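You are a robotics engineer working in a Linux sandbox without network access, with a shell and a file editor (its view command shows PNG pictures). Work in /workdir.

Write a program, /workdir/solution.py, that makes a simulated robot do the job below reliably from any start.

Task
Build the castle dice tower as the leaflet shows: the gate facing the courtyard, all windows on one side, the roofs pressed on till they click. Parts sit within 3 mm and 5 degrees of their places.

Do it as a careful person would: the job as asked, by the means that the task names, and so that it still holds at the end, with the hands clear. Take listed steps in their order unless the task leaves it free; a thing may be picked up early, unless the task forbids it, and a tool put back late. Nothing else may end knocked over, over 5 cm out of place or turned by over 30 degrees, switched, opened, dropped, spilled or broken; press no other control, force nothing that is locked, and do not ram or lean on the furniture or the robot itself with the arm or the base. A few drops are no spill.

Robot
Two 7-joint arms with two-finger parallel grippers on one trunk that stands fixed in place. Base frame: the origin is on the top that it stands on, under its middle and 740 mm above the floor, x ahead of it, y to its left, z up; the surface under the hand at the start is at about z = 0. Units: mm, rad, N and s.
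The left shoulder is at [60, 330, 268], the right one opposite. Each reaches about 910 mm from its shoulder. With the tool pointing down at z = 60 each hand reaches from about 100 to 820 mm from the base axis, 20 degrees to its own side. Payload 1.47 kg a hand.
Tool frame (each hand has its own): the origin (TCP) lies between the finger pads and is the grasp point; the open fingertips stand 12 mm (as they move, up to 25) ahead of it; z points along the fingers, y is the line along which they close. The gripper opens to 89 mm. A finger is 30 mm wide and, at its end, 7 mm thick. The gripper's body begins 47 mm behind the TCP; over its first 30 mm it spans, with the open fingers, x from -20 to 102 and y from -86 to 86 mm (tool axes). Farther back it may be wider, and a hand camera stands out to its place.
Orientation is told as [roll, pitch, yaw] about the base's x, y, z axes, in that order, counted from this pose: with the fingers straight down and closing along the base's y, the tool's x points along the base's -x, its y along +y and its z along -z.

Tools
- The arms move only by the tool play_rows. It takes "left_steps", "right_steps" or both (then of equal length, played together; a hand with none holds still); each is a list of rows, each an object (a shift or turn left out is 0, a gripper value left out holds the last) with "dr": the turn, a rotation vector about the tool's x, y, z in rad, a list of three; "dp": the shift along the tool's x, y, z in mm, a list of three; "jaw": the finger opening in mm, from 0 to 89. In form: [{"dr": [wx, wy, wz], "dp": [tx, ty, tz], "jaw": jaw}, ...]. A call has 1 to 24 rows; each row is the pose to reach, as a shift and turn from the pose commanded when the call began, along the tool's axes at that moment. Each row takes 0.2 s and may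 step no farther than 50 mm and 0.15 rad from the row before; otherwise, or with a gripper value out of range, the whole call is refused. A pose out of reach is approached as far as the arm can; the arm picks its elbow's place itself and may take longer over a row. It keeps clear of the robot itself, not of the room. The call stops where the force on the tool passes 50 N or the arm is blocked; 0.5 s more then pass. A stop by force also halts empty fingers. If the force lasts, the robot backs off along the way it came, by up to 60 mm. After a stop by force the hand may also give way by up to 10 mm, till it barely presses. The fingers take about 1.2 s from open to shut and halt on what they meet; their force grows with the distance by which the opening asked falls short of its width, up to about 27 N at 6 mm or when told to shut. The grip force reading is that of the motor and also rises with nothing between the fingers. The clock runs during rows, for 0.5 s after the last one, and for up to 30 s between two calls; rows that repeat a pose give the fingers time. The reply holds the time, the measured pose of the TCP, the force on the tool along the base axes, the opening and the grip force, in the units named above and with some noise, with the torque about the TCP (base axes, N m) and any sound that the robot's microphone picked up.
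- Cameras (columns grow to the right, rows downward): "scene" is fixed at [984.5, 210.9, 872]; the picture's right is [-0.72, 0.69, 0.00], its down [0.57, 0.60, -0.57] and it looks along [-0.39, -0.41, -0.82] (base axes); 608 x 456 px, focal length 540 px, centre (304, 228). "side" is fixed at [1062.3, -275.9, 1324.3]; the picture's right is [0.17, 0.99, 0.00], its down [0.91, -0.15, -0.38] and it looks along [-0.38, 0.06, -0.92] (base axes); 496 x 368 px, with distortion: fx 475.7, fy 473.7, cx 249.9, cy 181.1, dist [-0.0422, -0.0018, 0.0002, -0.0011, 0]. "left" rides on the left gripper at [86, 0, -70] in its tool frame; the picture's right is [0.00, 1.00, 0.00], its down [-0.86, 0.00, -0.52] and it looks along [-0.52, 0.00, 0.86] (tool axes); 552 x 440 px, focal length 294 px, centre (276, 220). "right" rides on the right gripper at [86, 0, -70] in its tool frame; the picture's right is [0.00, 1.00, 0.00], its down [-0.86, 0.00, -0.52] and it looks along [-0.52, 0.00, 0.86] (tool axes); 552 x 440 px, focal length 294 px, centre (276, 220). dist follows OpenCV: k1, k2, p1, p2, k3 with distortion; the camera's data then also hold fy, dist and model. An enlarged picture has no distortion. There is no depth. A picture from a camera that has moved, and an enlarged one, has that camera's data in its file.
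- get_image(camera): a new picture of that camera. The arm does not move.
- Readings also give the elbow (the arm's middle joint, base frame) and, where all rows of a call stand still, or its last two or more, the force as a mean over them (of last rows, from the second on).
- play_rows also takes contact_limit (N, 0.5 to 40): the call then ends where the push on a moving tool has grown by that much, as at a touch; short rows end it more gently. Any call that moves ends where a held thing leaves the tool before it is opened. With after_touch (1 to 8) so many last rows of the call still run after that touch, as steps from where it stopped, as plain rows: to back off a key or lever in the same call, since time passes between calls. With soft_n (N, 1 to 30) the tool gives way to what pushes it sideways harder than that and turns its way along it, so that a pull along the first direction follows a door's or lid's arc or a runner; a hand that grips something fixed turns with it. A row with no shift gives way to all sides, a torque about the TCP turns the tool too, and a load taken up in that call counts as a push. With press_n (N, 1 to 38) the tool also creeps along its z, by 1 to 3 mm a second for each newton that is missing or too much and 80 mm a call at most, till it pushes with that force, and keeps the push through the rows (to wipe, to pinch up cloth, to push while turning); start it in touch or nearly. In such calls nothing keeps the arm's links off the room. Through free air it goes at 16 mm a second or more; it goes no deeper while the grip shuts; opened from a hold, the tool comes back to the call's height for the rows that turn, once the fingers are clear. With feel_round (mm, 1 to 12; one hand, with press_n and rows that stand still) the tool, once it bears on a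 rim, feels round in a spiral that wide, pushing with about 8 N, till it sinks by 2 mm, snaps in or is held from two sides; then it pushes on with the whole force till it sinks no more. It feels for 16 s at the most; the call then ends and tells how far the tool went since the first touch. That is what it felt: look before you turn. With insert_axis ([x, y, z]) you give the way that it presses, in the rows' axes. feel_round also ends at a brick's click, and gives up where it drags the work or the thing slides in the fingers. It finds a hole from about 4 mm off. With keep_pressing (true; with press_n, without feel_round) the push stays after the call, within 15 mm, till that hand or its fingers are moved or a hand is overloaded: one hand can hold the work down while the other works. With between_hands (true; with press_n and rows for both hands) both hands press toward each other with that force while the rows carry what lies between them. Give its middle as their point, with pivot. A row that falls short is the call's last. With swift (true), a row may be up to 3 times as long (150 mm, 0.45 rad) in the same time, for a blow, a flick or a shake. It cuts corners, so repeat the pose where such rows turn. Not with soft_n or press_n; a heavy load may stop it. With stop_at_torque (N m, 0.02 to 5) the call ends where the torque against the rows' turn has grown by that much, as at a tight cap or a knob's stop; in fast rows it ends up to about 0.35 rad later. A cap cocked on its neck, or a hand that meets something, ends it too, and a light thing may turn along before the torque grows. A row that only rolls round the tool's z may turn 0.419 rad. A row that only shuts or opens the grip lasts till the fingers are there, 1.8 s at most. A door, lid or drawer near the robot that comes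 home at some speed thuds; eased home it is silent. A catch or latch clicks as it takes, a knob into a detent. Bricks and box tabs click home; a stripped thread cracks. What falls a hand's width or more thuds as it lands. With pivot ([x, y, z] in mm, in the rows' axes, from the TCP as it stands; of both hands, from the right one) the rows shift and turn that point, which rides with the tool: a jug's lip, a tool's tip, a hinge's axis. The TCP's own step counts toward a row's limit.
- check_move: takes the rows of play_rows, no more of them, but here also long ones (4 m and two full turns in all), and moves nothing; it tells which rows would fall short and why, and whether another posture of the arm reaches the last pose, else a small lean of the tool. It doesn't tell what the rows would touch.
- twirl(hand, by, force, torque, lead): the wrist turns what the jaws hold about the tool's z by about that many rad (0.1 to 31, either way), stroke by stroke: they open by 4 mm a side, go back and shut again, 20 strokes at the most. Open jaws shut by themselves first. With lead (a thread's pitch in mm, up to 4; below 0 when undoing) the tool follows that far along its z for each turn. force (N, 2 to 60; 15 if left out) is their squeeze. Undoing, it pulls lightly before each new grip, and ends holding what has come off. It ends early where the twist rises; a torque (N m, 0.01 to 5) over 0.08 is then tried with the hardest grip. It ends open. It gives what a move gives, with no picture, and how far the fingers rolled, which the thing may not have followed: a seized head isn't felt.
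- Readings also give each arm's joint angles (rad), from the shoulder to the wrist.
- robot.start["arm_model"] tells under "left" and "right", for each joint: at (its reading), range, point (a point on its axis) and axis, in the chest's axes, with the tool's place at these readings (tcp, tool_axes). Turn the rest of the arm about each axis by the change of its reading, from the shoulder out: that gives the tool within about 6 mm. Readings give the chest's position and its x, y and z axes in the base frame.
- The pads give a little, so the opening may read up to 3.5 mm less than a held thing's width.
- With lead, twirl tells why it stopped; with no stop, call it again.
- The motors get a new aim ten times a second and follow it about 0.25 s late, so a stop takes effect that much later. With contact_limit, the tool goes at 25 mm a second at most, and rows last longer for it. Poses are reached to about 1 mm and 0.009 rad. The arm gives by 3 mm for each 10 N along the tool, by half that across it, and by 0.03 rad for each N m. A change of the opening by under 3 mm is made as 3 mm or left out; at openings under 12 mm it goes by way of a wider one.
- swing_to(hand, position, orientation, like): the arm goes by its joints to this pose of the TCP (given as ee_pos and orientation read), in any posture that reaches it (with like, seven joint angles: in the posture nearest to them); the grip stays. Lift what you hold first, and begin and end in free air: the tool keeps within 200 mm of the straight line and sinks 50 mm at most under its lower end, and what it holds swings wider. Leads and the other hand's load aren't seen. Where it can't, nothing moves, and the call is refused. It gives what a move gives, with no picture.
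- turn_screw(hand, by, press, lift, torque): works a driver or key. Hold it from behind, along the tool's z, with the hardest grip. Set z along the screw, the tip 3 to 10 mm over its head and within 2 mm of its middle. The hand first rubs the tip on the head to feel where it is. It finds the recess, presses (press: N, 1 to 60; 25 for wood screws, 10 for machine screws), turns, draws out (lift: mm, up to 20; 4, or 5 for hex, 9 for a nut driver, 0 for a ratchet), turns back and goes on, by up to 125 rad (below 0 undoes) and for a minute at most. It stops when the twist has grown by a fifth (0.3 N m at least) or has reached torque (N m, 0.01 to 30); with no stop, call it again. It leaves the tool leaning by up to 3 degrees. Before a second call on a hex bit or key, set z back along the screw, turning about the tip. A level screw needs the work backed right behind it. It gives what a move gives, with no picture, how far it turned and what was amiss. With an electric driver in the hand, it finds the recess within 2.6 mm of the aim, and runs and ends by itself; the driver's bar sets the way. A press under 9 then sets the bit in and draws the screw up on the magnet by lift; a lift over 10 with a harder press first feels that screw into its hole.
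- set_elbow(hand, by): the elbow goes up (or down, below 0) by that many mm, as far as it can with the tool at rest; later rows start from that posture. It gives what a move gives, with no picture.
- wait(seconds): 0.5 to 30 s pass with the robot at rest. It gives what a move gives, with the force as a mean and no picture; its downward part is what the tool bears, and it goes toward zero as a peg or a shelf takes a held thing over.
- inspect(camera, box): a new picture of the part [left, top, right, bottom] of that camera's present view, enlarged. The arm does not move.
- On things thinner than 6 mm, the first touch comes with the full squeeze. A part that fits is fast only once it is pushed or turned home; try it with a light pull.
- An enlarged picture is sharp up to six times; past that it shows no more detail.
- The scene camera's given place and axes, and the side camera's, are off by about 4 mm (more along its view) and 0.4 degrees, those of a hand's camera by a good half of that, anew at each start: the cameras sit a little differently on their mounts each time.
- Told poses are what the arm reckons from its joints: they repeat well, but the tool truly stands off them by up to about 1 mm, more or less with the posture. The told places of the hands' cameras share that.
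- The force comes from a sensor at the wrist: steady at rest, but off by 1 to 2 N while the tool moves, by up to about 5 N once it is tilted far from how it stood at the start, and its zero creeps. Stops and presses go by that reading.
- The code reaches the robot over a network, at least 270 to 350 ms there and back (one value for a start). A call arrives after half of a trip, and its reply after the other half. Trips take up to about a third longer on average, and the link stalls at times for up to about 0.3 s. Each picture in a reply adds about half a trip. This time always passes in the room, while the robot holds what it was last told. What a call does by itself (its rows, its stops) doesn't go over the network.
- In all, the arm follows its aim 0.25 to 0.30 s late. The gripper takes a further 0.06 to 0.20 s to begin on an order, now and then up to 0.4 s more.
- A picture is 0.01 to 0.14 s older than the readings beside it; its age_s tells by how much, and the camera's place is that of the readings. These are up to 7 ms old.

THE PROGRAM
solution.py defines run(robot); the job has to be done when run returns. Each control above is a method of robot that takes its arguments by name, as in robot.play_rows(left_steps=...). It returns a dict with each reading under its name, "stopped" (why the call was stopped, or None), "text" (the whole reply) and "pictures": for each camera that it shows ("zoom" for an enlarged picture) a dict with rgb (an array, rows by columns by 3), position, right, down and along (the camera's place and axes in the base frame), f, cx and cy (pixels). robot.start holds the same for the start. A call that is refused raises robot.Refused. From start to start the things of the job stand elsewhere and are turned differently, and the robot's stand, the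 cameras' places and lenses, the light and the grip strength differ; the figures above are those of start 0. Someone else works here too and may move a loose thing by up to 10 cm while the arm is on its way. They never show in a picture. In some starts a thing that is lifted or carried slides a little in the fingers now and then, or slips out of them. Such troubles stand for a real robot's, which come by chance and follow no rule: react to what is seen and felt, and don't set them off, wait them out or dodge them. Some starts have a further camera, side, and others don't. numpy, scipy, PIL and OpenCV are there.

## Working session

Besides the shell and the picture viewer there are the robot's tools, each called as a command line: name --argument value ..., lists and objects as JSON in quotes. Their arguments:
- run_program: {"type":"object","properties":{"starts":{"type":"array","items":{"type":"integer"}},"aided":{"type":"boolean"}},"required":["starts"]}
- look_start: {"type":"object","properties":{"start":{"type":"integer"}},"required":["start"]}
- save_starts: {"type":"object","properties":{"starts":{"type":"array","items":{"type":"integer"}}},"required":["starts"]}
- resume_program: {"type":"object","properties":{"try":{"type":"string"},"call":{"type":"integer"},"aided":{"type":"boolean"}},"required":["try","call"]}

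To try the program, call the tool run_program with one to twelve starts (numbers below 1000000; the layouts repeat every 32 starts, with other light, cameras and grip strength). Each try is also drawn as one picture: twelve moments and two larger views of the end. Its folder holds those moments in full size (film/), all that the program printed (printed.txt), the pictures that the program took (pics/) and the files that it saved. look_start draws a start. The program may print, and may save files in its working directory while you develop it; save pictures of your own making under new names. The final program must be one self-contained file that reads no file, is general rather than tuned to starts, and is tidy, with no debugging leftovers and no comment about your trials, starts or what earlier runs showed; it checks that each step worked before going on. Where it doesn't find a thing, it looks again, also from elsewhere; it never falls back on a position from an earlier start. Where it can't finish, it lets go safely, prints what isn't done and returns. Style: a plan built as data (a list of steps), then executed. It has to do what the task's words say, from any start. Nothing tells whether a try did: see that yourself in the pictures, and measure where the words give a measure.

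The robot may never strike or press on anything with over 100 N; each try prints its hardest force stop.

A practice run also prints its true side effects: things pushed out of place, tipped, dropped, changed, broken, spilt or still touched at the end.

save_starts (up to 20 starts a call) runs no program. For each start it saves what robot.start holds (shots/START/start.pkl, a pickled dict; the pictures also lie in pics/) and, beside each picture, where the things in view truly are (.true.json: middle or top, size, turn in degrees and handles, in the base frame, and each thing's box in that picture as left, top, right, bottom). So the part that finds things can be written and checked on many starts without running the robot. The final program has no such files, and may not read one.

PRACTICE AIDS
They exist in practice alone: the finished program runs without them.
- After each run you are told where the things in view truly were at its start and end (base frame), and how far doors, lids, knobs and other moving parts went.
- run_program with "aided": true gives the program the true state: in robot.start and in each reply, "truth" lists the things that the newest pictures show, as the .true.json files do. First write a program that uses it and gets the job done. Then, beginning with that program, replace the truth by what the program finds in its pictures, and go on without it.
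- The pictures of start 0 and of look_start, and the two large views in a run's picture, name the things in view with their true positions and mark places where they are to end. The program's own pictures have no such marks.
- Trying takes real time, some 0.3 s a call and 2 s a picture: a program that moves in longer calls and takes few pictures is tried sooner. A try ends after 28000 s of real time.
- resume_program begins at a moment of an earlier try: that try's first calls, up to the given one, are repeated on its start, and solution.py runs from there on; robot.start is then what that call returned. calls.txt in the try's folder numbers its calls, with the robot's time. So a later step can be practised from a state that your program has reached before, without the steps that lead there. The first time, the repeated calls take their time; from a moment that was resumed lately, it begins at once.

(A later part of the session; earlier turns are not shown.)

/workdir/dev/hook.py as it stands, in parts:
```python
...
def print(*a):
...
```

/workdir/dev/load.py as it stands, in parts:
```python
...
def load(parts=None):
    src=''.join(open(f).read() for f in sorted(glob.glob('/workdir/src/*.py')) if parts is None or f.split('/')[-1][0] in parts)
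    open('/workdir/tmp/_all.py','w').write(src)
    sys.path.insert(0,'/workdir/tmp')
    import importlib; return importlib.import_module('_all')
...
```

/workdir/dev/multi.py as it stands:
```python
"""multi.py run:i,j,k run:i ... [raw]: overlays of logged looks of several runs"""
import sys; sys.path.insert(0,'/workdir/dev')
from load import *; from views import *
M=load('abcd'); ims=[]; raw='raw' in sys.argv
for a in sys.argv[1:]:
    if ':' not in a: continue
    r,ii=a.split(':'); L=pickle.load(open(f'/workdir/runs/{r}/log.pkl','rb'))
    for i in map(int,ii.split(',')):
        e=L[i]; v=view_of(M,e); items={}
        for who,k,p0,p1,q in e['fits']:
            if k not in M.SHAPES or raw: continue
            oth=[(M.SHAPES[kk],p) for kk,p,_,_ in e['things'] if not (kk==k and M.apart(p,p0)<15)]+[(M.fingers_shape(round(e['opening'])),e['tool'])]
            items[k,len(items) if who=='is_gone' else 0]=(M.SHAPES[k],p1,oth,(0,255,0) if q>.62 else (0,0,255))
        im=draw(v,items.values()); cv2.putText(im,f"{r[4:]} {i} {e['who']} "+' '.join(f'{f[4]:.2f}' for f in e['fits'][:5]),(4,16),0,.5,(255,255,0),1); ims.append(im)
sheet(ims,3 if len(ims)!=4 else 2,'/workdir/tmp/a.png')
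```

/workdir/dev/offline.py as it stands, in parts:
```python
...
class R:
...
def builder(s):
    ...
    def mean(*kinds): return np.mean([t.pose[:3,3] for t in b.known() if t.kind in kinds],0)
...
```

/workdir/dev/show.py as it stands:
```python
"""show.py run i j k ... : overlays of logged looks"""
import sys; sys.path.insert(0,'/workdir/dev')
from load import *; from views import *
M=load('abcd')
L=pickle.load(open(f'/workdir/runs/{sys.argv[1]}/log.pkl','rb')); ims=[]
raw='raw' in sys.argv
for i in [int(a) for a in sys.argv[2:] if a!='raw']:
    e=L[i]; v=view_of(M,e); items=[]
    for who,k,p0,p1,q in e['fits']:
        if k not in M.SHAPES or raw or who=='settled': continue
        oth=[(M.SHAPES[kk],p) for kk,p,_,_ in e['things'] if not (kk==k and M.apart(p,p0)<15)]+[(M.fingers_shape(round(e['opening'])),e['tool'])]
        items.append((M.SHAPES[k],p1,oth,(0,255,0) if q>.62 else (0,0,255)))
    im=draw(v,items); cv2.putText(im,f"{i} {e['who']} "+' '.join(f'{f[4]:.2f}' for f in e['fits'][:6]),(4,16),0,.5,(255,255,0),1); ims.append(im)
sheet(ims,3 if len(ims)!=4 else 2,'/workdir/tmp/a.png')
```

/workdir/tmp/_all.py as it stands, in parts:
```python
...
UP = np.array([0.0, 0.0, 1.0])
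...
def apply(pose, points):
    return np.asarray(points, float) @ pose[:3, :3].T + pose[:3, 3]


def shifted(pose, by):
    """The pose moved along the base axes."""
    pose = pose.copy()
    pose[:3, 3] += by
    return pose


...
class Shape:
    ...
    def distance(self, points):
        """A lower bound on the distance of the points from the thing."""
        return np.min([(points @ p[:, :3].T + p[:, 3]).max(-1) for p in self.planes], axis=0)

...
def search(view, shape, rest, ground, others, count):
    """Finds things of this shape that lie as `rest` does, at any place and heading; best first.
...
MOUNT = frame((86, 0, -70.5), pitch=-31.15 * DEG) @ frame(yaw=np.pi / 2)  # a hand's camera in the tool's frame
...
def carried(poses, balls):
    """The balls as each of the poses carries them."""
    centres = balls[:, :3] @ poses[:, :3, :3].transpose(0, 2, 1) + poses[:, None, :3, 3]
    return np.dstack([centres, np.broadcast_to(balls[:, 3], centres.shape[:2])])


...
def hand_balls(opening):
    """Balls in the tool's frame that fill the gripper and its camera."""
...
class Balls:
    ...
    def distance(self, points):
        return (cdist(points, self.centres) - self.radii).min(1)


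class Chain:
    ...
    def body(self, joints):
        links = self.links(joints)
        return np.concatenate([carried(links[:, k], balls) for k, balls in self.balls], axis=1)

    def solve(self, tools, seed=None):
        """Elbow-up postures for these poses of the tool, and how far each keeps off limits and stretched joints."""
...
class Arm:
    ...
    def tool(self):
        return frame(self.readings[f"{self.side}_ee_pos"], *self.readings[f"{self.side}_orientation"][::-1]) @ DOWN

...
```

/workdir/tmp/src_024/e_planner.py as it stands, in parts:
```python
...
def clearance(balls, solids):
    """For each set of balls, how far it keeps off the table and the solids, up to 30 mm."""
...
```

View /workdir/runs/024_start51/film.png

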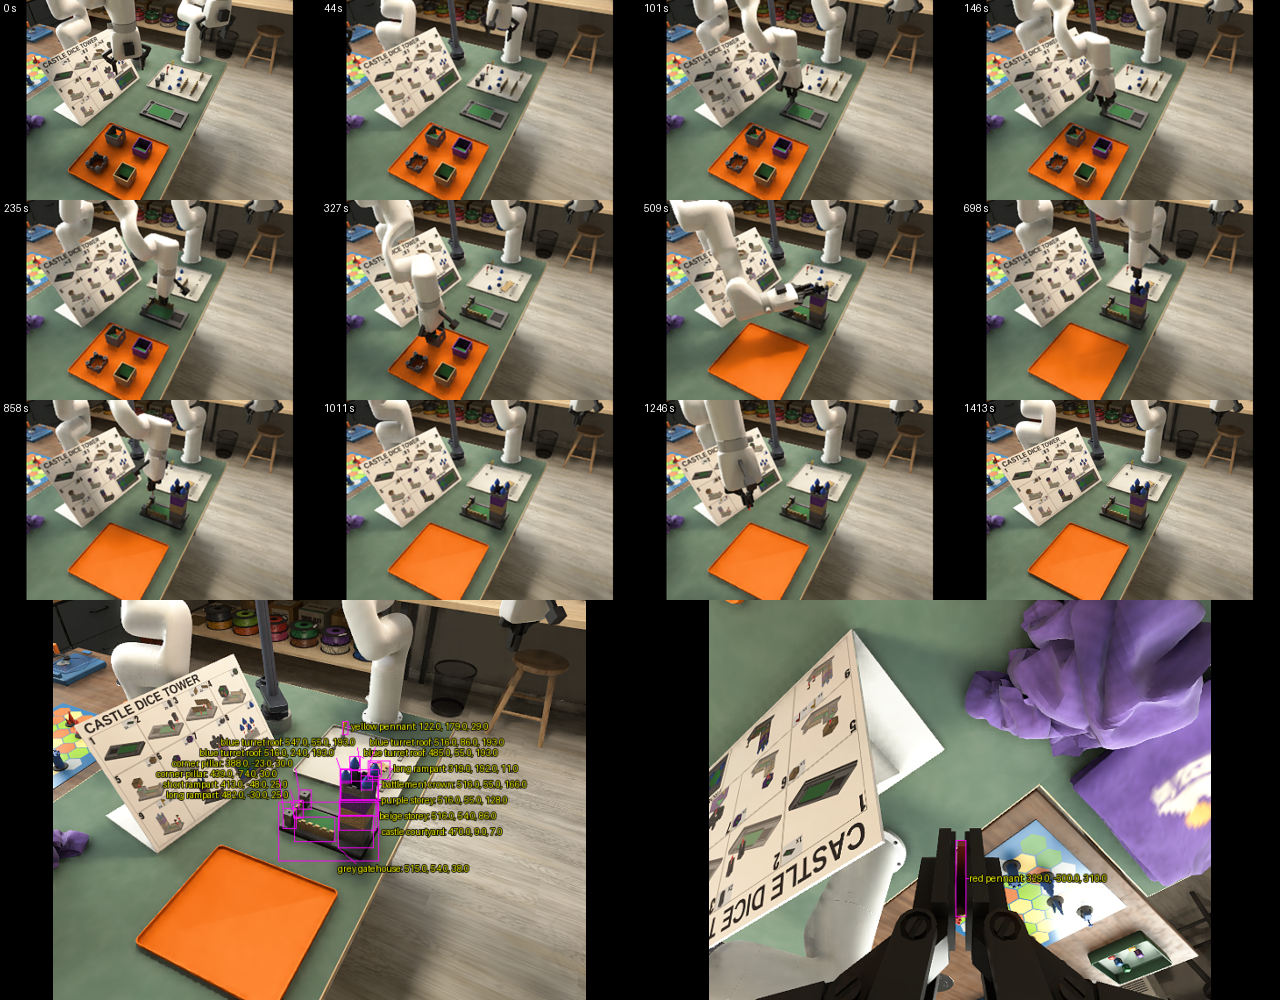

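```bash
cd /workdir && export OMP_NUM_THREADS=1 && awk '/#111 t/{f=1} f&&!/settled|rel d/{print; n++} /#148 t/{exit}' runs/024_start51/dev.txt | cut -c1-190; python dev/show.py 024_start51 21 22 23 24 25 26 27
```

```text
    #111 t245 r play_ release<build_in n4  p[431.1  21.  105.1] F[-0.3  0.4  0.4] o11.9  
    #113 look 21 confirm
      follow courtyard q0.97 d[-0.14  0.05 -0.12] r[ 0.    0.   -0.02]
      confirm long rampart q0.98 d[-0.79 -0.13  0.03] r[-0.01 -0.05 -0.03]
   snapshot 113
== long rampart  right c0.3 tilt 0>0 w4.5 from [315.57 172.07   4.4 ] h-45.1 l0.0 to [481.75 -30.2    7.86] h-135.0 l0.1 (0s)
    #114 t249 r swing move<travel n1  p[315.4 172.3 101.6] F[-0.1  0.1  0.5] o11.9  
    #116 look 22 sight
      sight long rampart q0.94 d[ 1.76  0.46 -0.62] r[-0.07  0.07  0.22]
      seen long rampart [314.   172.99   3.78] h135.2 l0.1
    #117 t253 r play_ take<fetch n3  p[313.1 173.1  86.3] F[-0.1  0.   0.2] o15.8  
    #118 t256 r play_ take<fetch n13 {'contact_limit': 5} p[315.  172.5  46.6] F[-0.2  0.2  0.4] o15.8  
    #119 t258 r play_ jaw<take n1  p[314.8 172.4  46.6] F[-0.4 -0.2  0.6] o5.3  
    #120 t259 r play_ fetch<attempt n4  p[313.4 172.  101.9] F[-0.2  0.1  0.3] o0.0  stopped in row 4 (right hand): the held thing left the tool; the commanded pose is now the
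fetch: the long rampart slipped out of the fingers
    #121 t261 r swing move<travel n1  p[513.7  44.8 285. ] F[0.  0.2 0.1] o0.0  
    #122 t264 r play_ jaw<hover_over n1  p[513.6  44.8 284.9] F[-0.1  0.   0.6] o88.8  
    #124 look 23 check
      follow courtyard q0.96 d[0.63 0.21 0.06] r[ 0.    0.   -0.03]
      is_gone long rampart q0.91 d[0.14 0.02 0.24] r[-0.01 -0.06  0.01]
      is_gone short rampart q0.92 d[-0.42 -0.27  0.19] r[-0.01  0.04 -0.16]
      is_gone pillar q0.79 d[ 0.24 -0.23  0.07] r[ 0.03  0.06 -0.24]
      is_gone pillar q0.81 d[-0.08  0.29  0.09] r[-0.02 -0.04  0.47]
   snapshot 124
    #125 t268 r swing move<travel n1  p[339.5 223.4 284.7] F[-0.2  0.3  0.3] o88.8  
    #127 look 24 overview
      is_gone white tray q1.00 d[-3.21 -0.21  0.55] r[-0.02  0.06  0.31]
      is_gone roof q0.88 d[-0.42 -2.59  1.5 ] r[-5.96 -0.04 -3.09]
      is_gone roof q0.86 d[-0.36 -4.27  1.01] r[-5.52 -0.   -2.79]
      is_gone roof q0.90 d[-2.14 -0.23 -0.18] r[-0.01  0.01 -0.01]
      is_gone roof q0.86 d[-1.34  0.09 -0.18] r[-0.01  0.    0.  ]
      is_gone red pennant q0.85 d[1.27 1.74 0.19] r[-0.11  0.53 -2.66]
      is_gone yellow pennant q0.89 d[1.3  1.64 0.2 ] r[-0.04  0.6   0.16]
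      candidates long rampart q0.36 d[ 2.57 -5.77 -0.01] r[-0.02 -0.02 -5.73]
      search long rampart 2s 0.92@430,26 0.78@304,181L 0.77@304,181L 0.57@350,213L 0.49@423,35 0.54@396,11L
      seen long rampart [429.95  26.01  12.68] h45.7 l0.2
== long rampart  right c0.4 tilt 0>0 w4.5 from [429.95  26.01  12.68] h-134.3 l0.2 to [481.43 -30.81   7.92] h-135.1 l0.1 (0s)
    #128 t275 r play_ jaw<approach n1  p[338.6 223.7 285.3] F[-0.2 -0.1  0.4] o16.8  
    #129 t277 r swing move<travel n1  p[429.7  25.6 109.8] F[-0.2 -0.1  0.3] o16.8  
    #131 look 25 sight
      sight long rampart q0.76 d[-0.77 -4.3  -2.71] r[ 0.   -0.27 -0.68]
      search long rampart 1s 0.45@428,17 0.43@418,-34L 0.36@415,-2 0.36@423,-35 0.27@421,-36 0.27@420,-37
      seen long rampart [432.5   22.46   9.96] h45.0 l0.4
    #132 t281 r play_ take<fetch n3  p[432.4  22.4  93.4] F[-0.1  0.2  0.3] o16.8  
    #133 t285 r play_ take<fetch n13 {'contact_limit': 5} p[432.1  22.   52. ] F[0.  0.1 0.6] o16.8  
    #134 t286 r play_ jaw<take n1  p[431.4  21.8  52. ] F[ 0.5 -0.7  0.5] o5.3  
    #135 t288 r play_ fetch<attempt n4  p[431.   21.9 107.2] F[0.  0.  0.2] o5.0  
    #136 t289 r play_ move<travel n3  p[431.9  21.9 137. ] F[ 0.3 -0.1  0.3] o5.0  
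    #137 t290 r swing move<travel n1  p[480.5 -31.2 134.8] F[ 0.5 -0.1  0.4] o5.0  
    #138 t292 r play_ move<travel n3  p[480.7 -31.6 104.7] F[-0.1 -0.1  0.3] o5.0  
    #140 look 26 mouth_seen
      measure_load long rampart q0.66 d[-1.27 -0.03 -0.07] r[0.24 0.85 0.1 ]
      wide q0.67 d[ 2.19  0.05 -2.7 ] r[ 0.32 -0.72  0.08]
      holds d[ 2.19  0.05 -2.7 ] r[ 0.32 -0.72  0.08] in tool [-1.82  0.03 44.73]
      follow courtyard q0.97 d[-0.22 -0.14 -0.16] r[-0.   -0.    0.04]
    #141 t297 r play_ dip_in<build_in n8 {'contact_limit': 4.0} p[482.4 -29.5  77.1] F[0.1 0.  0.3] o5.0  
    #142 t299 r play_ aim<dip_in n5 {'contact_limit': 4.0} p[484.  -30.4  65. ] F[-0.1  0.1  0.5] o5.0  
    #143 t301 r play_ dip_in<build_in n18 {'contact_limit': 2.0} p[484.8 -31.4  58.7] F[ 0.5 -0.5  0.6] o5.0  stopped in row 9 (right hand): the force on the tool changed by as much as was a
    #144 t303 r play_ dip_in<build_in n6 {'press_n': 3} p[484.2 -32.2  56. ] F[-2.1 -2.1  4.2] o5.0  
    #145 t305 r play_ dip_in<build_in n6 {'press_n': 3} p[483.7 -32.7  53.2] F[-0.9  0.3  1.9] o5.3  
    #146 t308 r play_ dip_in<build_in n10 {'press_n': 4} p[482.4 -29.7  52.1] F[-0.1  0.4  3.4] o5.0  
   in long rampart attempt 0 True d[-0.48  0.07 -6.43] r[ 0.16 -0.1  -0.01]
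    #147 t310 r play_ jaw<release n1  p[482.3 -29.9  50. ] F[0.  0.  0.7] o11.9  
    #148 t311 r play_ release<build_in n4  p[482.6 -30.1 105.6] F[-0.3 -0.2  0.3] o11.9  
```

View /workdir/tmp/a.png

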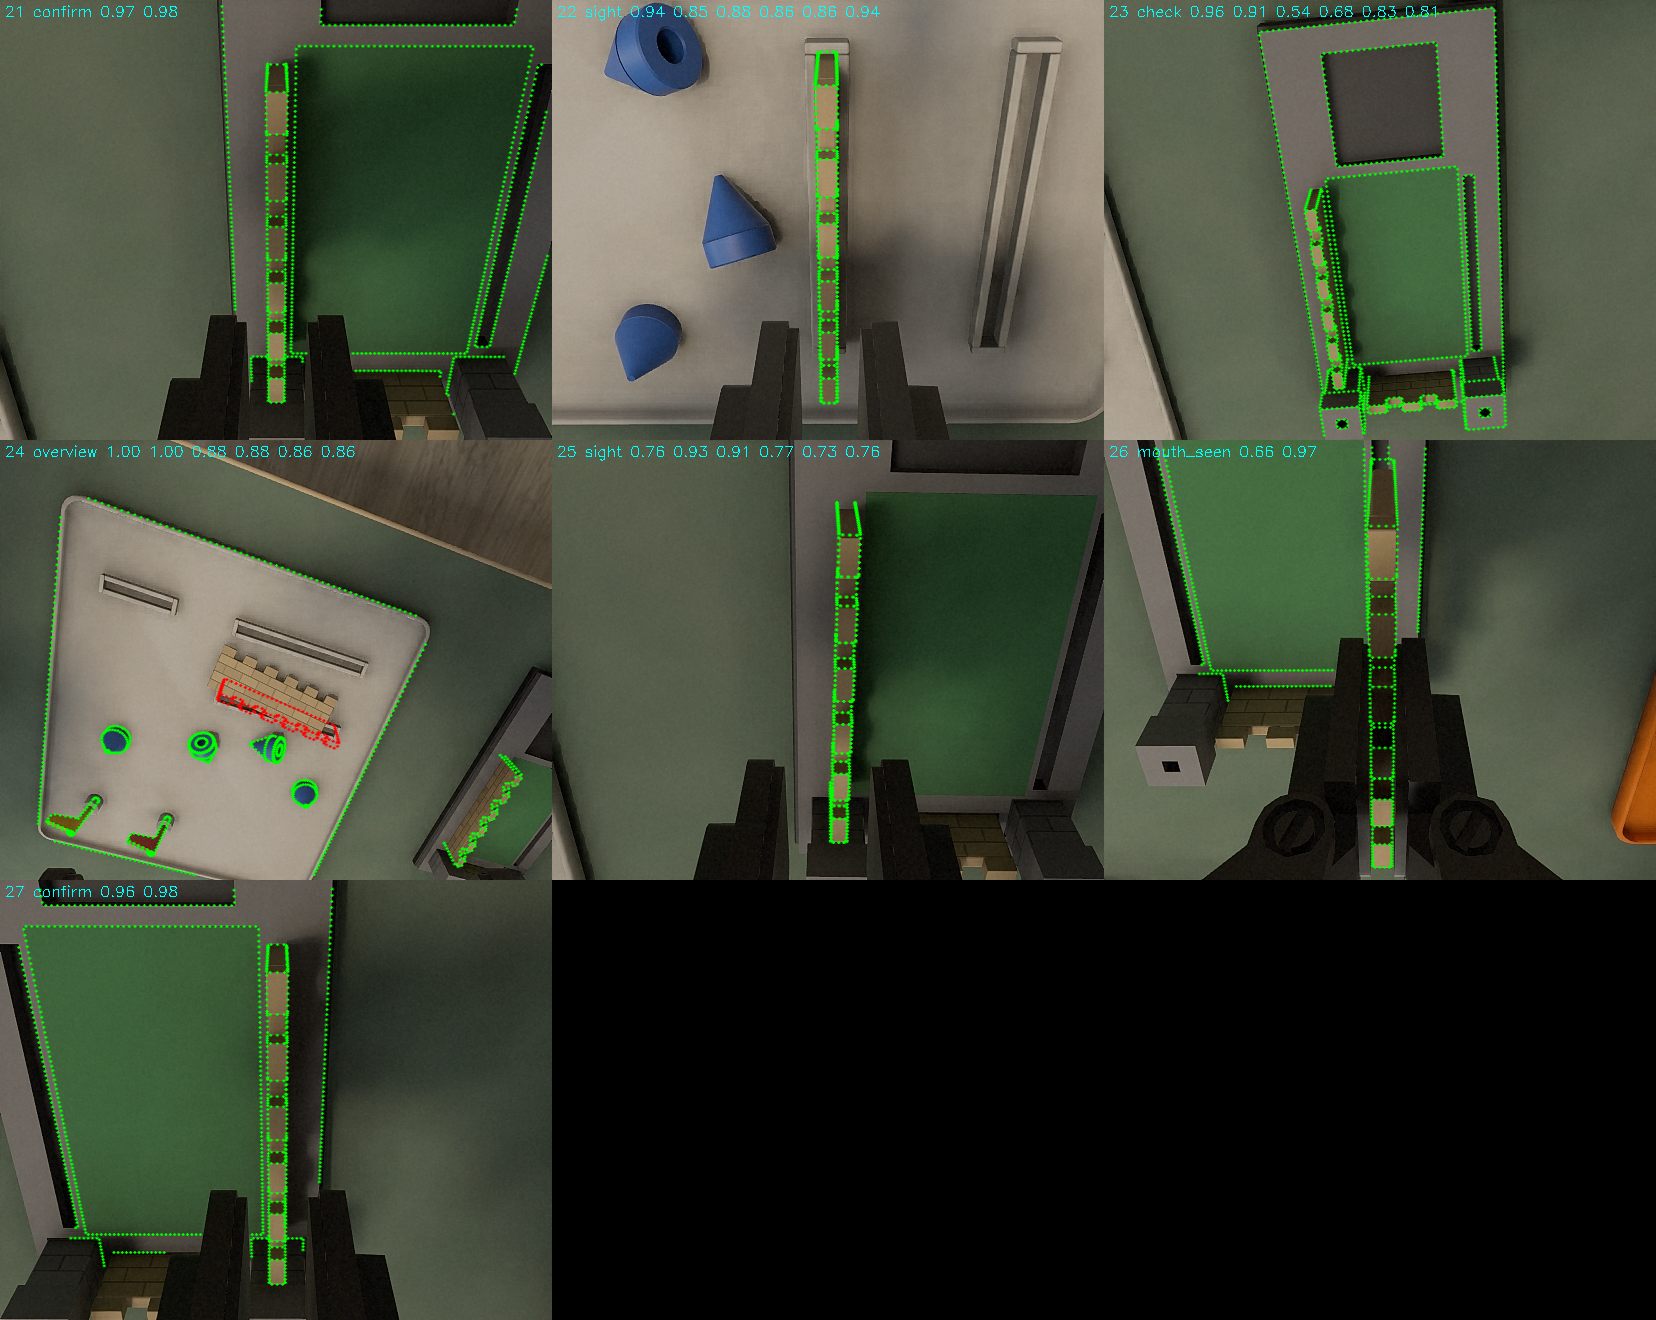

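```bash
cd /workdir && export OMP_NUM_THREADS=1 && grep -n -A3 -E "^ *370[ :]" runs/024_start51/calls.txt | cut -c1-400; ls runs/024_start51; cat > tmp/d7.py <<'E'
import sys; sys.path.insert(0,'/workdir/dev')
from offline import *
b=builder(19); L=pickle.load(open('runs/024_start51/log.pkl','rb')); tool=L[58]['tool']; a=b.arms[1]
print(tool, (tool@MOUNT)[:3,3])
for z in (118,100,90.7,80,69,64):
    t=shifted(tool,(z-tool[2,3])*UP)[None]; balls=carried(t,hand_balls(17)); J,lw=a.chain.solve(t)
    out=[]
    for s in [b.fixtures[0],*a.twin,b.leaflet]:
        d=s[0].distance(apply(inv(s[1]),balls[0,:,:3]))-balls[0,:,3]; out.append((d.min().round(),hand_balls(17)[d.argmin()].round(), clearance(a.chain.body(J),[s]).round()))
    print(z,lw,J,out)
E
python tmp/d7.py; python dev/multi.py 024_start46:57,58,59,60,61 024_start33:66
```

```text
370:370 724.7 s play_rows
371-371 725.7 s play_rows
372-372 727.4 s play_rows
373-373 731.1 s swing_to
calls.txt
dev.txt
film
film.png
log.pkl
pics
printed.txt
snaps.pkl
solution.py
[[  0.69  -0.71   0.14 167.4 ]
 [ -0.7   -0.7   -0.12 137.1 ]
 [  0.19  -0.02  -0.98 118.3 ]
 [  0.     0.     0.     1.  ]] [216.66  85.52 203.62]
118 [0.73] [[ 1.41  0.24  0.    2.06 -0.2   0.95  2.33]] [(np.float64(49.0), array([ -6.,  36., -35.,  13.]), array([19.])), (np.float64(106.0), array([   0.,    0., -140.,   42.]), array([30.])), (np.float64(17.0), array([ -45.,    0., -100.,   23.]), array([1.])), (np.float64(129.0), array([  6.,  36., -35.,  13.]), array([30.]))]
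100 [0.72] [[ 1.41  0.27  0.    2.08 -0.21  0.9   2.34]] [(np.float64(43.0), array([  0.,  24., -72.,  27.]), array([21.])), (np.float64(117.0), array([   0.,    0., -140.,   42.]), array([30.])), (np.float64(17.0), array([ -45.,    0., -100.,   23.]), array([1.])), (np.float64(120.0), array([  6.,  36., -35.,  13.]), array([30.]))]
90.7 [0.71] [[ 1.41  0.29  0.    2.08 -0.21  0.88  2.34]] [(np.float64(41.0), array([   0.,   14., -102.,   40.]), array([22.])), (np.float64(122.0), array([   0.,    0., -140.,   42.]), array([30.])), (np.float64(17.0), array([ -45.,    0., -100.,   23.]), array([1.])), (np.float64(119.0), array([  6.,  36., -35.,  13.]), array([30.]))]
80 [0.71] [[ 1.41  0.31  0.    2.09 -0.22  0.85  2.35]] [(np.float64(40.0), array([   0.,   14., -102.,   40.]), array([19.])), (np.float64(129.0), array([   0.,    0., -140.,   42.]), array([30.])), (np.float64(22.0), array([ -45.,    0., -100.,   23.]), array([1.])), (np.float64(115.0), array([16., 16., 25.,  0.]), array([30.]))]
69 [0.7] [[ 1.4   0.33  0.    2.1  -0.22  0.83  2.35]] [(np.float64(40.0), array([   0.,   14., -102.,   40.]), array([19.])), (np.float64(137.0), array([   0.,    0., -140.,   42.]), array([30.])), (np.float64(33.0), array([   0.,    0., -140.,   42.]), array([1.])), (np.float64(113.0), array([16., 16., 25.,  0.]), array([30.]))]
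64 [0.7] [[ 1.4   0.34  0.    2.1  -0.22  0.81  2.36]] [(np.float64(40.0), array([   0.,   14., -102.,   40.]), array([20.])), (np.float64(140.0), array([   0.,    0., -140.,   42.]), array([30.])), (np.float64(33.0), array([   0.,    0., -140.,   42.]), array([1.])), (np.float64(113.0), array([16., 16., 25.,  0.]), array([30.]))]
```

View /workdir/tmp/a.png

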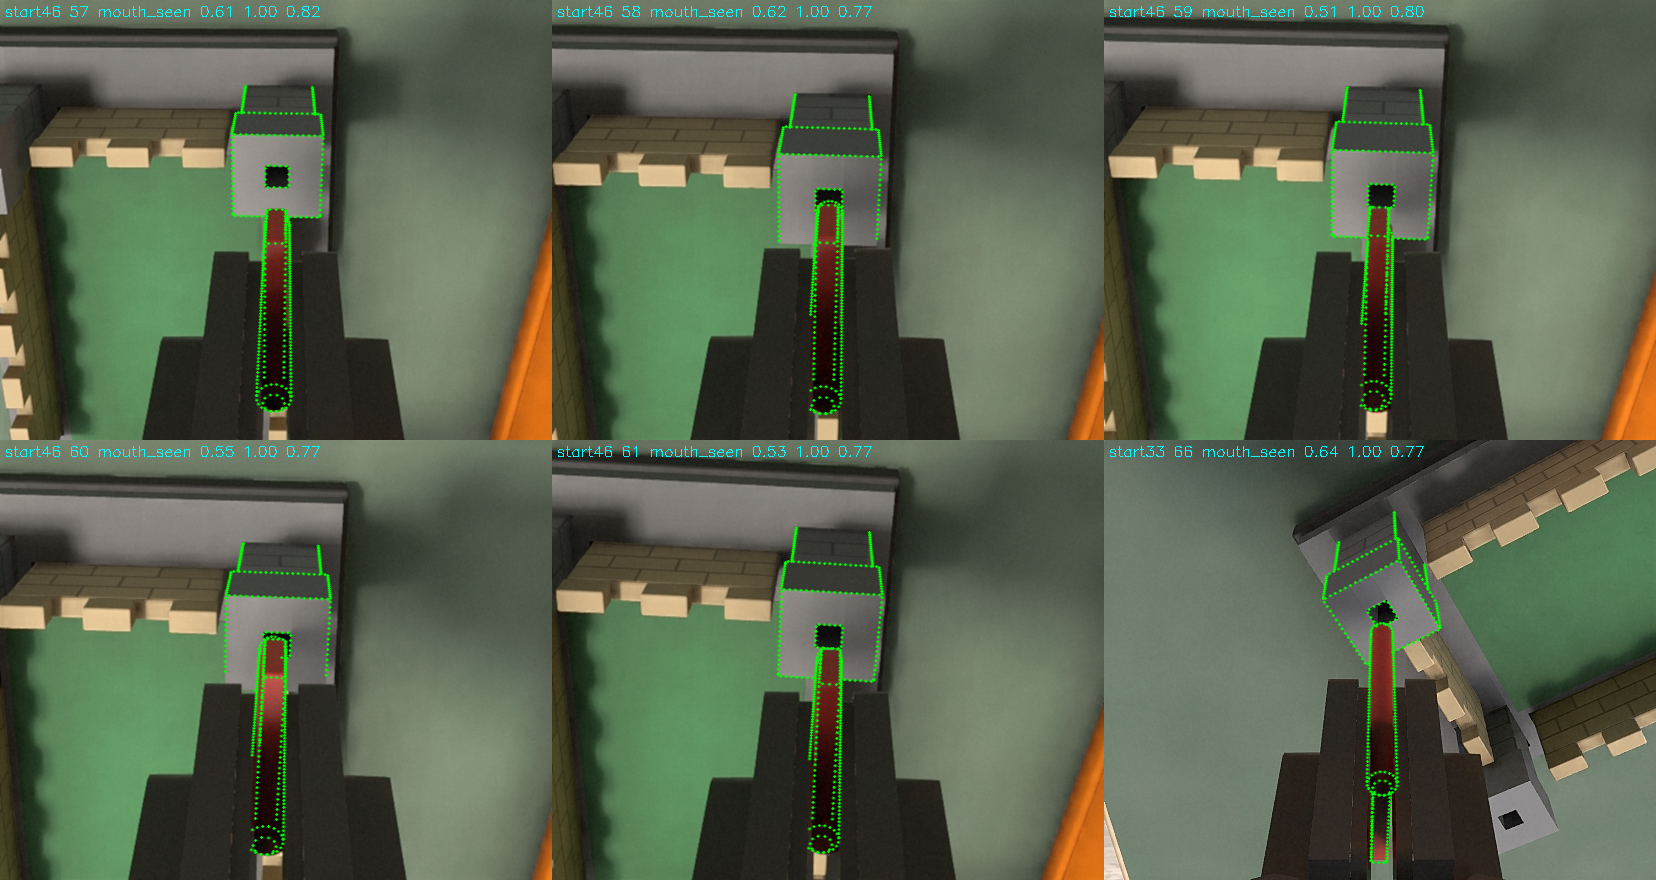

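```bash
cd /workdir && export OMP_NUM_THREADS=1 && cat > tmp/rs.py <<'E'
import sys,re,pickle,glob,numpy as np
np.set_printoptions(precision=1,suppress=True,linewidth=200,floatmode='fixed',sign=' ')
num=lambda s:np.array([float(x) for x in s.split()])
kind=sys.argv[1]; tot=[]
for no in sys.argv[2:]:
  for run in sorted(glob.glob(f'runs/{no}_*')):
    try: L=pickle.load(open(run+'/log.pkl','rb'))
    except: continue
    cur=''; F0=F=None
    for l in open(run+'/dev.txt'):
        m=re.search(r'look (\d+)',l)
        if m: e=L[int(m[1])]
        m=re.search(r'F\[(.*?)\]',l)
        if m: F0,F=F,num(m[1])
        m=re.match(r'\s+in .*'+kind+r' attempt (\d+) (\w+) d\[(.*?)\]',l)
        if m:
            pose=[p for k,p,s,ld in e['things'] if ld][0]; d=pose[:3,:3]@num(m[3]); c=e['pose']
            ray=pose[:3,3]-c[:3,3]; a=ray[:2]/np.linalg.norm(ray[:2]); B=np.array([[a[0],a[1],0],[-a[1],a[0],0],[0,0,1]])
            tilt=np.degrees(np.arccos(-e['tool'][2,2]))
            cur+=f" | {B@d} F{B@(F-F0)}"
            if m[2]=='True':
                print(run[5:],f't{tilt:.0f}',cur); cur=''; tot.append((no,tilt>45,int(m[1]),*(B@d)))
for no in sys.argv[2:]:
  for side in (0,1):
    x=np.array([t[2:] for t in tot if t[0]==no and t[1]==side])
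    if len(x): print(no,side,len(x),'first',(x[:,0]==0).mean().round(2),'mean',x.mean(0),'sd',x.std(0))
E
python tmp/rs.py roof 023 024 | cut -c1-260
```

```text
023_start33 t81  | [-0.1  0.0 -4.1] F[ 0.4 -0.1  1.9]
023_start33 t1  | [-0.4  0.4 -0.7] F[ 0.1 -0.2 -0.2] | [-0.2  0.7 -4.1] F[ 0.2 -0.6  1.1]
023_start36 t94  | [ 1.0 -0.6 -4.6] F[-0.4 -0.1  0.5]
023_start36 t75  | [ 0.8  0.6  0.9] F[-0.1  0.0  0.9] | [ 0.2 -0.2 -3.9] F[-1.3  0.2  5.1]
023_start36 t1  | [-0.2  0.6 -4.5] F[ 0.0 -0.2  5.8]
023_start36 t7  | [-0.8  0.6 -4.8] F[ 0.3 -0.4  0.9]
023_start46 t60  | [-0.4  0.6 -1.1] F[-0.2 -0.3 -0.1] | [-1.1  0.4 -4.9] F[ 0.4 -0.4  1.0]
023_start46 t90  | [ 0.2 -0.1 -4.9] F[ 0.0  0.0  1.5]
023_start46 t15  | [-0.5 -0.4 -4.4] F[ 0.1  0.3  0.8]
023_start46 t2  | [-0.6 -0.3 -4.2] F[ 0.3  0.4  0.9]
023_start51 t98  | [ 0.6 -0.6 -5.2] F[-0.7  0.2  1.0]
023_start51 t82  | [-0.1  0.5 -0.2] F[-0.3 -0.4 -0.1] | [-0.2  0.5 -0.6] F[-0.4 -0.3 -0.2] | [ 1.2  0.5  0.7] F[ 0.1  0.6  1.1] | [-0.4  0.8 -4.1] F[ 0.2 -0.1  1.5]
023_start51 t14  | [-0.1 -0.4 -0.5] F[-0.3 -0.0  0.2] | [-0.6 -0.6 -0.7] F[ 0.1  0.5  0.7] | [ 0.4 -0.0 -0.8] F[-0.1 -0.1 -0.4] | [-1.0 -0.6 -4.1] F[ 0.1  0.4  1.0]
023_start51 t0  | [ 0.0 -0.9 -4.2] F[ 0.1 -0.1  1.2]
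023_start57 t75  | [ 0.4  0.4 -4.5] F[ 0.4 -0.0  1.5]
023_start57 t67  | [ 0.2  0.6 -4.6] F[-0.3 -0.9  1.7]
023_start60 t74  | [-0.2  0.1  0.1] F[-0.0 -0.3  0.1] | [ 0.5  0.5  1.2] F[-0.3 -0.1  1.1] | [ 1.7  0.3  0.6] F[-0.1 -0.1  0.8] | [-0.8  0.6 -4.2] F[ 0.2 -0.3  1.5]
023_start60 t75  | [-0.2 -0.5 -0.7] F[-0.4  0.0  0.0] | [-0.4  0.0 -3.8] F[-0.4  0.1  1.3]
023_start60 t15  | [-0.2 -1.0 -0.6] F[ 0.1  0.5  0.8] | [-0.6 -0.4 -4.4] F[ 0.6  0.2  1.2]
023_start60 t1  | [-0.8 -0.1 -5.1] F[ 0.2  0.4  5.3]
023_start62 t113  | [-0.1 -0.9 -4.1] F[-0.4  0.6  1.4]
023_start62 t9  | [-2.2 -0.2 -3.5] F[ 0.4  0.0  0.8]
023_start62 t1  | [ 0.2  0.9 -0.2] F[-0.4 -0.2  0.6] | [ 0.2  0.8 -0.5] F[-0.1 -0.5  0.8] | [ 1.3  0.2  0.7] F[ 0.0  0.2  0.5] | [-0.3  1.0 -4.7] F[ 0.2 -0.0  0.9]
023_start62 t3  | [ 0.2  0.6 -0.4] F[-0.2 -0.8  0.1] | [-0.4  0.1 -3.7] F[-0.1 -0.4  1.1]
024_start33 t89  | [-0.1 -0.5 -3.9] F[-0.2  0.6  1.7]
024_start33 t2  | [ 0.5 -0.5 -0.8] F[-0.6  0.0 -0.2] | [ 0.1 -0.4 -1.3] F[-0.5  0.1  0.0] | [ 0.9 -0.1  0.1] F[ 0.3  0.6  0.5] | [-1.3 -0.2 -0.5] F[-0.1  0.3  1.3] | [ 1.0  0.8 -4.5] F[-0.4  0.2  1.1]
024_start33 t15  | [-0.3  0.5 -4.4] F[ 0.0  0.5  1.1]
024_start33 t0  | [-0.9  0.8 -4.6] F[ 0.4 -0.3  0.8]
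024_start46 t59  | [-0.2  0.0 -4.6] F[ 0.6 -0.2  1.3]
024_start46 t89  | [-0.4  0.5 -4.5] F[ 0.1 -0.3  1.3]
024_start46 t8  | [-0.9 -0.2 -4.3] F[ 0.8  0.2  0.9]
024_start46 t1  | [-0.2 -0.6 -3.8] F[ 0.2  0.3  1.6]
024_start49 t82  | [ 0.1 -0.0 -4.5] F[-0.5 -0.3  5.6]
024_start49 t1  | [-0.5 -0.6 -4.7] F[ 0.3  1.5  5.3]
024_start49 t1  | [-0.6 -0.3 -1.3] F[ 0.4 -0.1  0.4] | [-0.6 -0.2 -1.2] F[ 0.6  0.2  1.3] | [ 0.3  0.4 -4.9] F[ 0.5  0.8  1.0]
024_start49 t1  | [-0.7 -0.3 -5.1] F[ 0.3 -0.3  4.7]
024_start51 t97  | [ 0.1  0.4 -5.2] F[-0.3  0.2  1.0]
024_start51 t83  | [ 0.1  0.4 -0.9] F[-0.2 -0.5  0.6] | [-0.2  0.2 -4.6] F[-0.3 -0.4  1.6]
024_start51 t7  | [-0.3  0.3 -3.8] F[-0.1 -0.4  1.2]
024_start51 t1  | [ 0.0 -0.1 -4.7] F[ 1.1  0.3  4.7]
024_start57 t82  | [-0.5  0.1 -1.2] F[ 0.2  0.0  1.4] | [ 0.1  0.0 -5.7] F[ 0.5  0.2  1.3]
024_start57 t82  | [-0.8 -0.3 -1.4] F[-0.2  0.1  1.1] | [-0.6  0.6 -1.2] F[ 0.1  0.1  0.7] | [ 1.1  0.3 -5.9] F[-0.1  0.0  1.5]
024_start57 t7  | [-0.0 -0.1 -1.4] F[ 0.1  0.4  0.1] | [-0.7  0.0 -0.4] F[ 0.5  0.2  0.3] | [ 0.6  0.2 -4.6] F[ 0.2  0.0  0.8]
024_start57 t1  | [-0.5  0.6 -0.9] F[ 0.1  0.1  0.2] | [-0.6  0.4 -4.4] F[ 0.2 -0.5  1.3]
024_start60 t75  | [-0.4  0.3  0.4] F[-0.5  0.0  0.2] | [-0.0 -0.4  0.9] F[ 0.0  0.0  0.1] | [ 0.3  0.6  0.1] F[-0.2 -0.1  0.9] | [-0.7  0.3 -3.9] F[ 0.0 -0.2  0.9]
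024_start60 t7  | [-0.8 -0.1 -0.8] F[ 0.3  0.0  0.5] | [-0.2 -0.3 -1.0] F[ 0.4 -0.1  1.1] | [ 0.4  0.2 -5.0] F[ 1.7 -0.3  5.4]
024_start60 t1  | [ 0.3 -1.0 -4.4] F[-0.6  0.5  5.3]
024_start60 t102  | [ 0.9  0.0 -4.4] F[-0.5 -0.1  0.9]
024_start65 t89  | [-0.5  0.1 -0.6] F[ 0.1  0.0 -0.1] | [-0.3  0.2 -0.6] F[-0.5 -0.3  1.1] | [ 0.7  0.1  0.5] F[ 0.0 -0.4  1.1] | [-0.9 -0.0 -4.4] F[ 0.2 -0.0  1.7]
024_start65 t7  | [-0.5  0.2 -4.4] F[ 0.2  0.0  1.1]
024_start65 t1  | [-0.2 -0.7 -1.2] F[ 0.7 -0.2 -0.2] | [-0.2 -0.3 -1.1] F[-0.2  0.2  0.3] | [ 0.6 -0.2 -4.4] F[ 0.0  0.0  0.6]
024_start65 t1  | [-0.5  0.0 -4.6] F[ 0.3 -0.4  5.8]
024_start68 t96  | [ 0.8 -0.2 -4.7] F[-0.2  0.2  0.7]
024_start68 t74  | [ 0.5 -0.6 -3.9] F[-0.0  0.2  1.4]
024_start68 t11  | [-0.4  0.5 -4.4] F[ 0.8 -0.1  0.9]
024_start68 t1  | [-0.4  0.1 -4.6] F[-0.1  0.2  1.5]
023 0 12 first 0.58 mean [ 0.8 -0.6  0.0 -4.3] sd [ 1.1  0.6  0.6  0.4]
023 1 12 first 0.58 mean [ 0.8 -0.0  0.0 -4.4] sd [ 1.1  0.6  0.5  0.4]
024 0 19 first 0.68 mean [ 0.7 -0.2  0.1 -4.5] sd [ 1.1  0.5  0.5  0.3]
024 1 13 first 0.62 mean [ 0.8  0.1  0.0 -4.6] sd [ 1.1  0.6  0.3  0.6]
```

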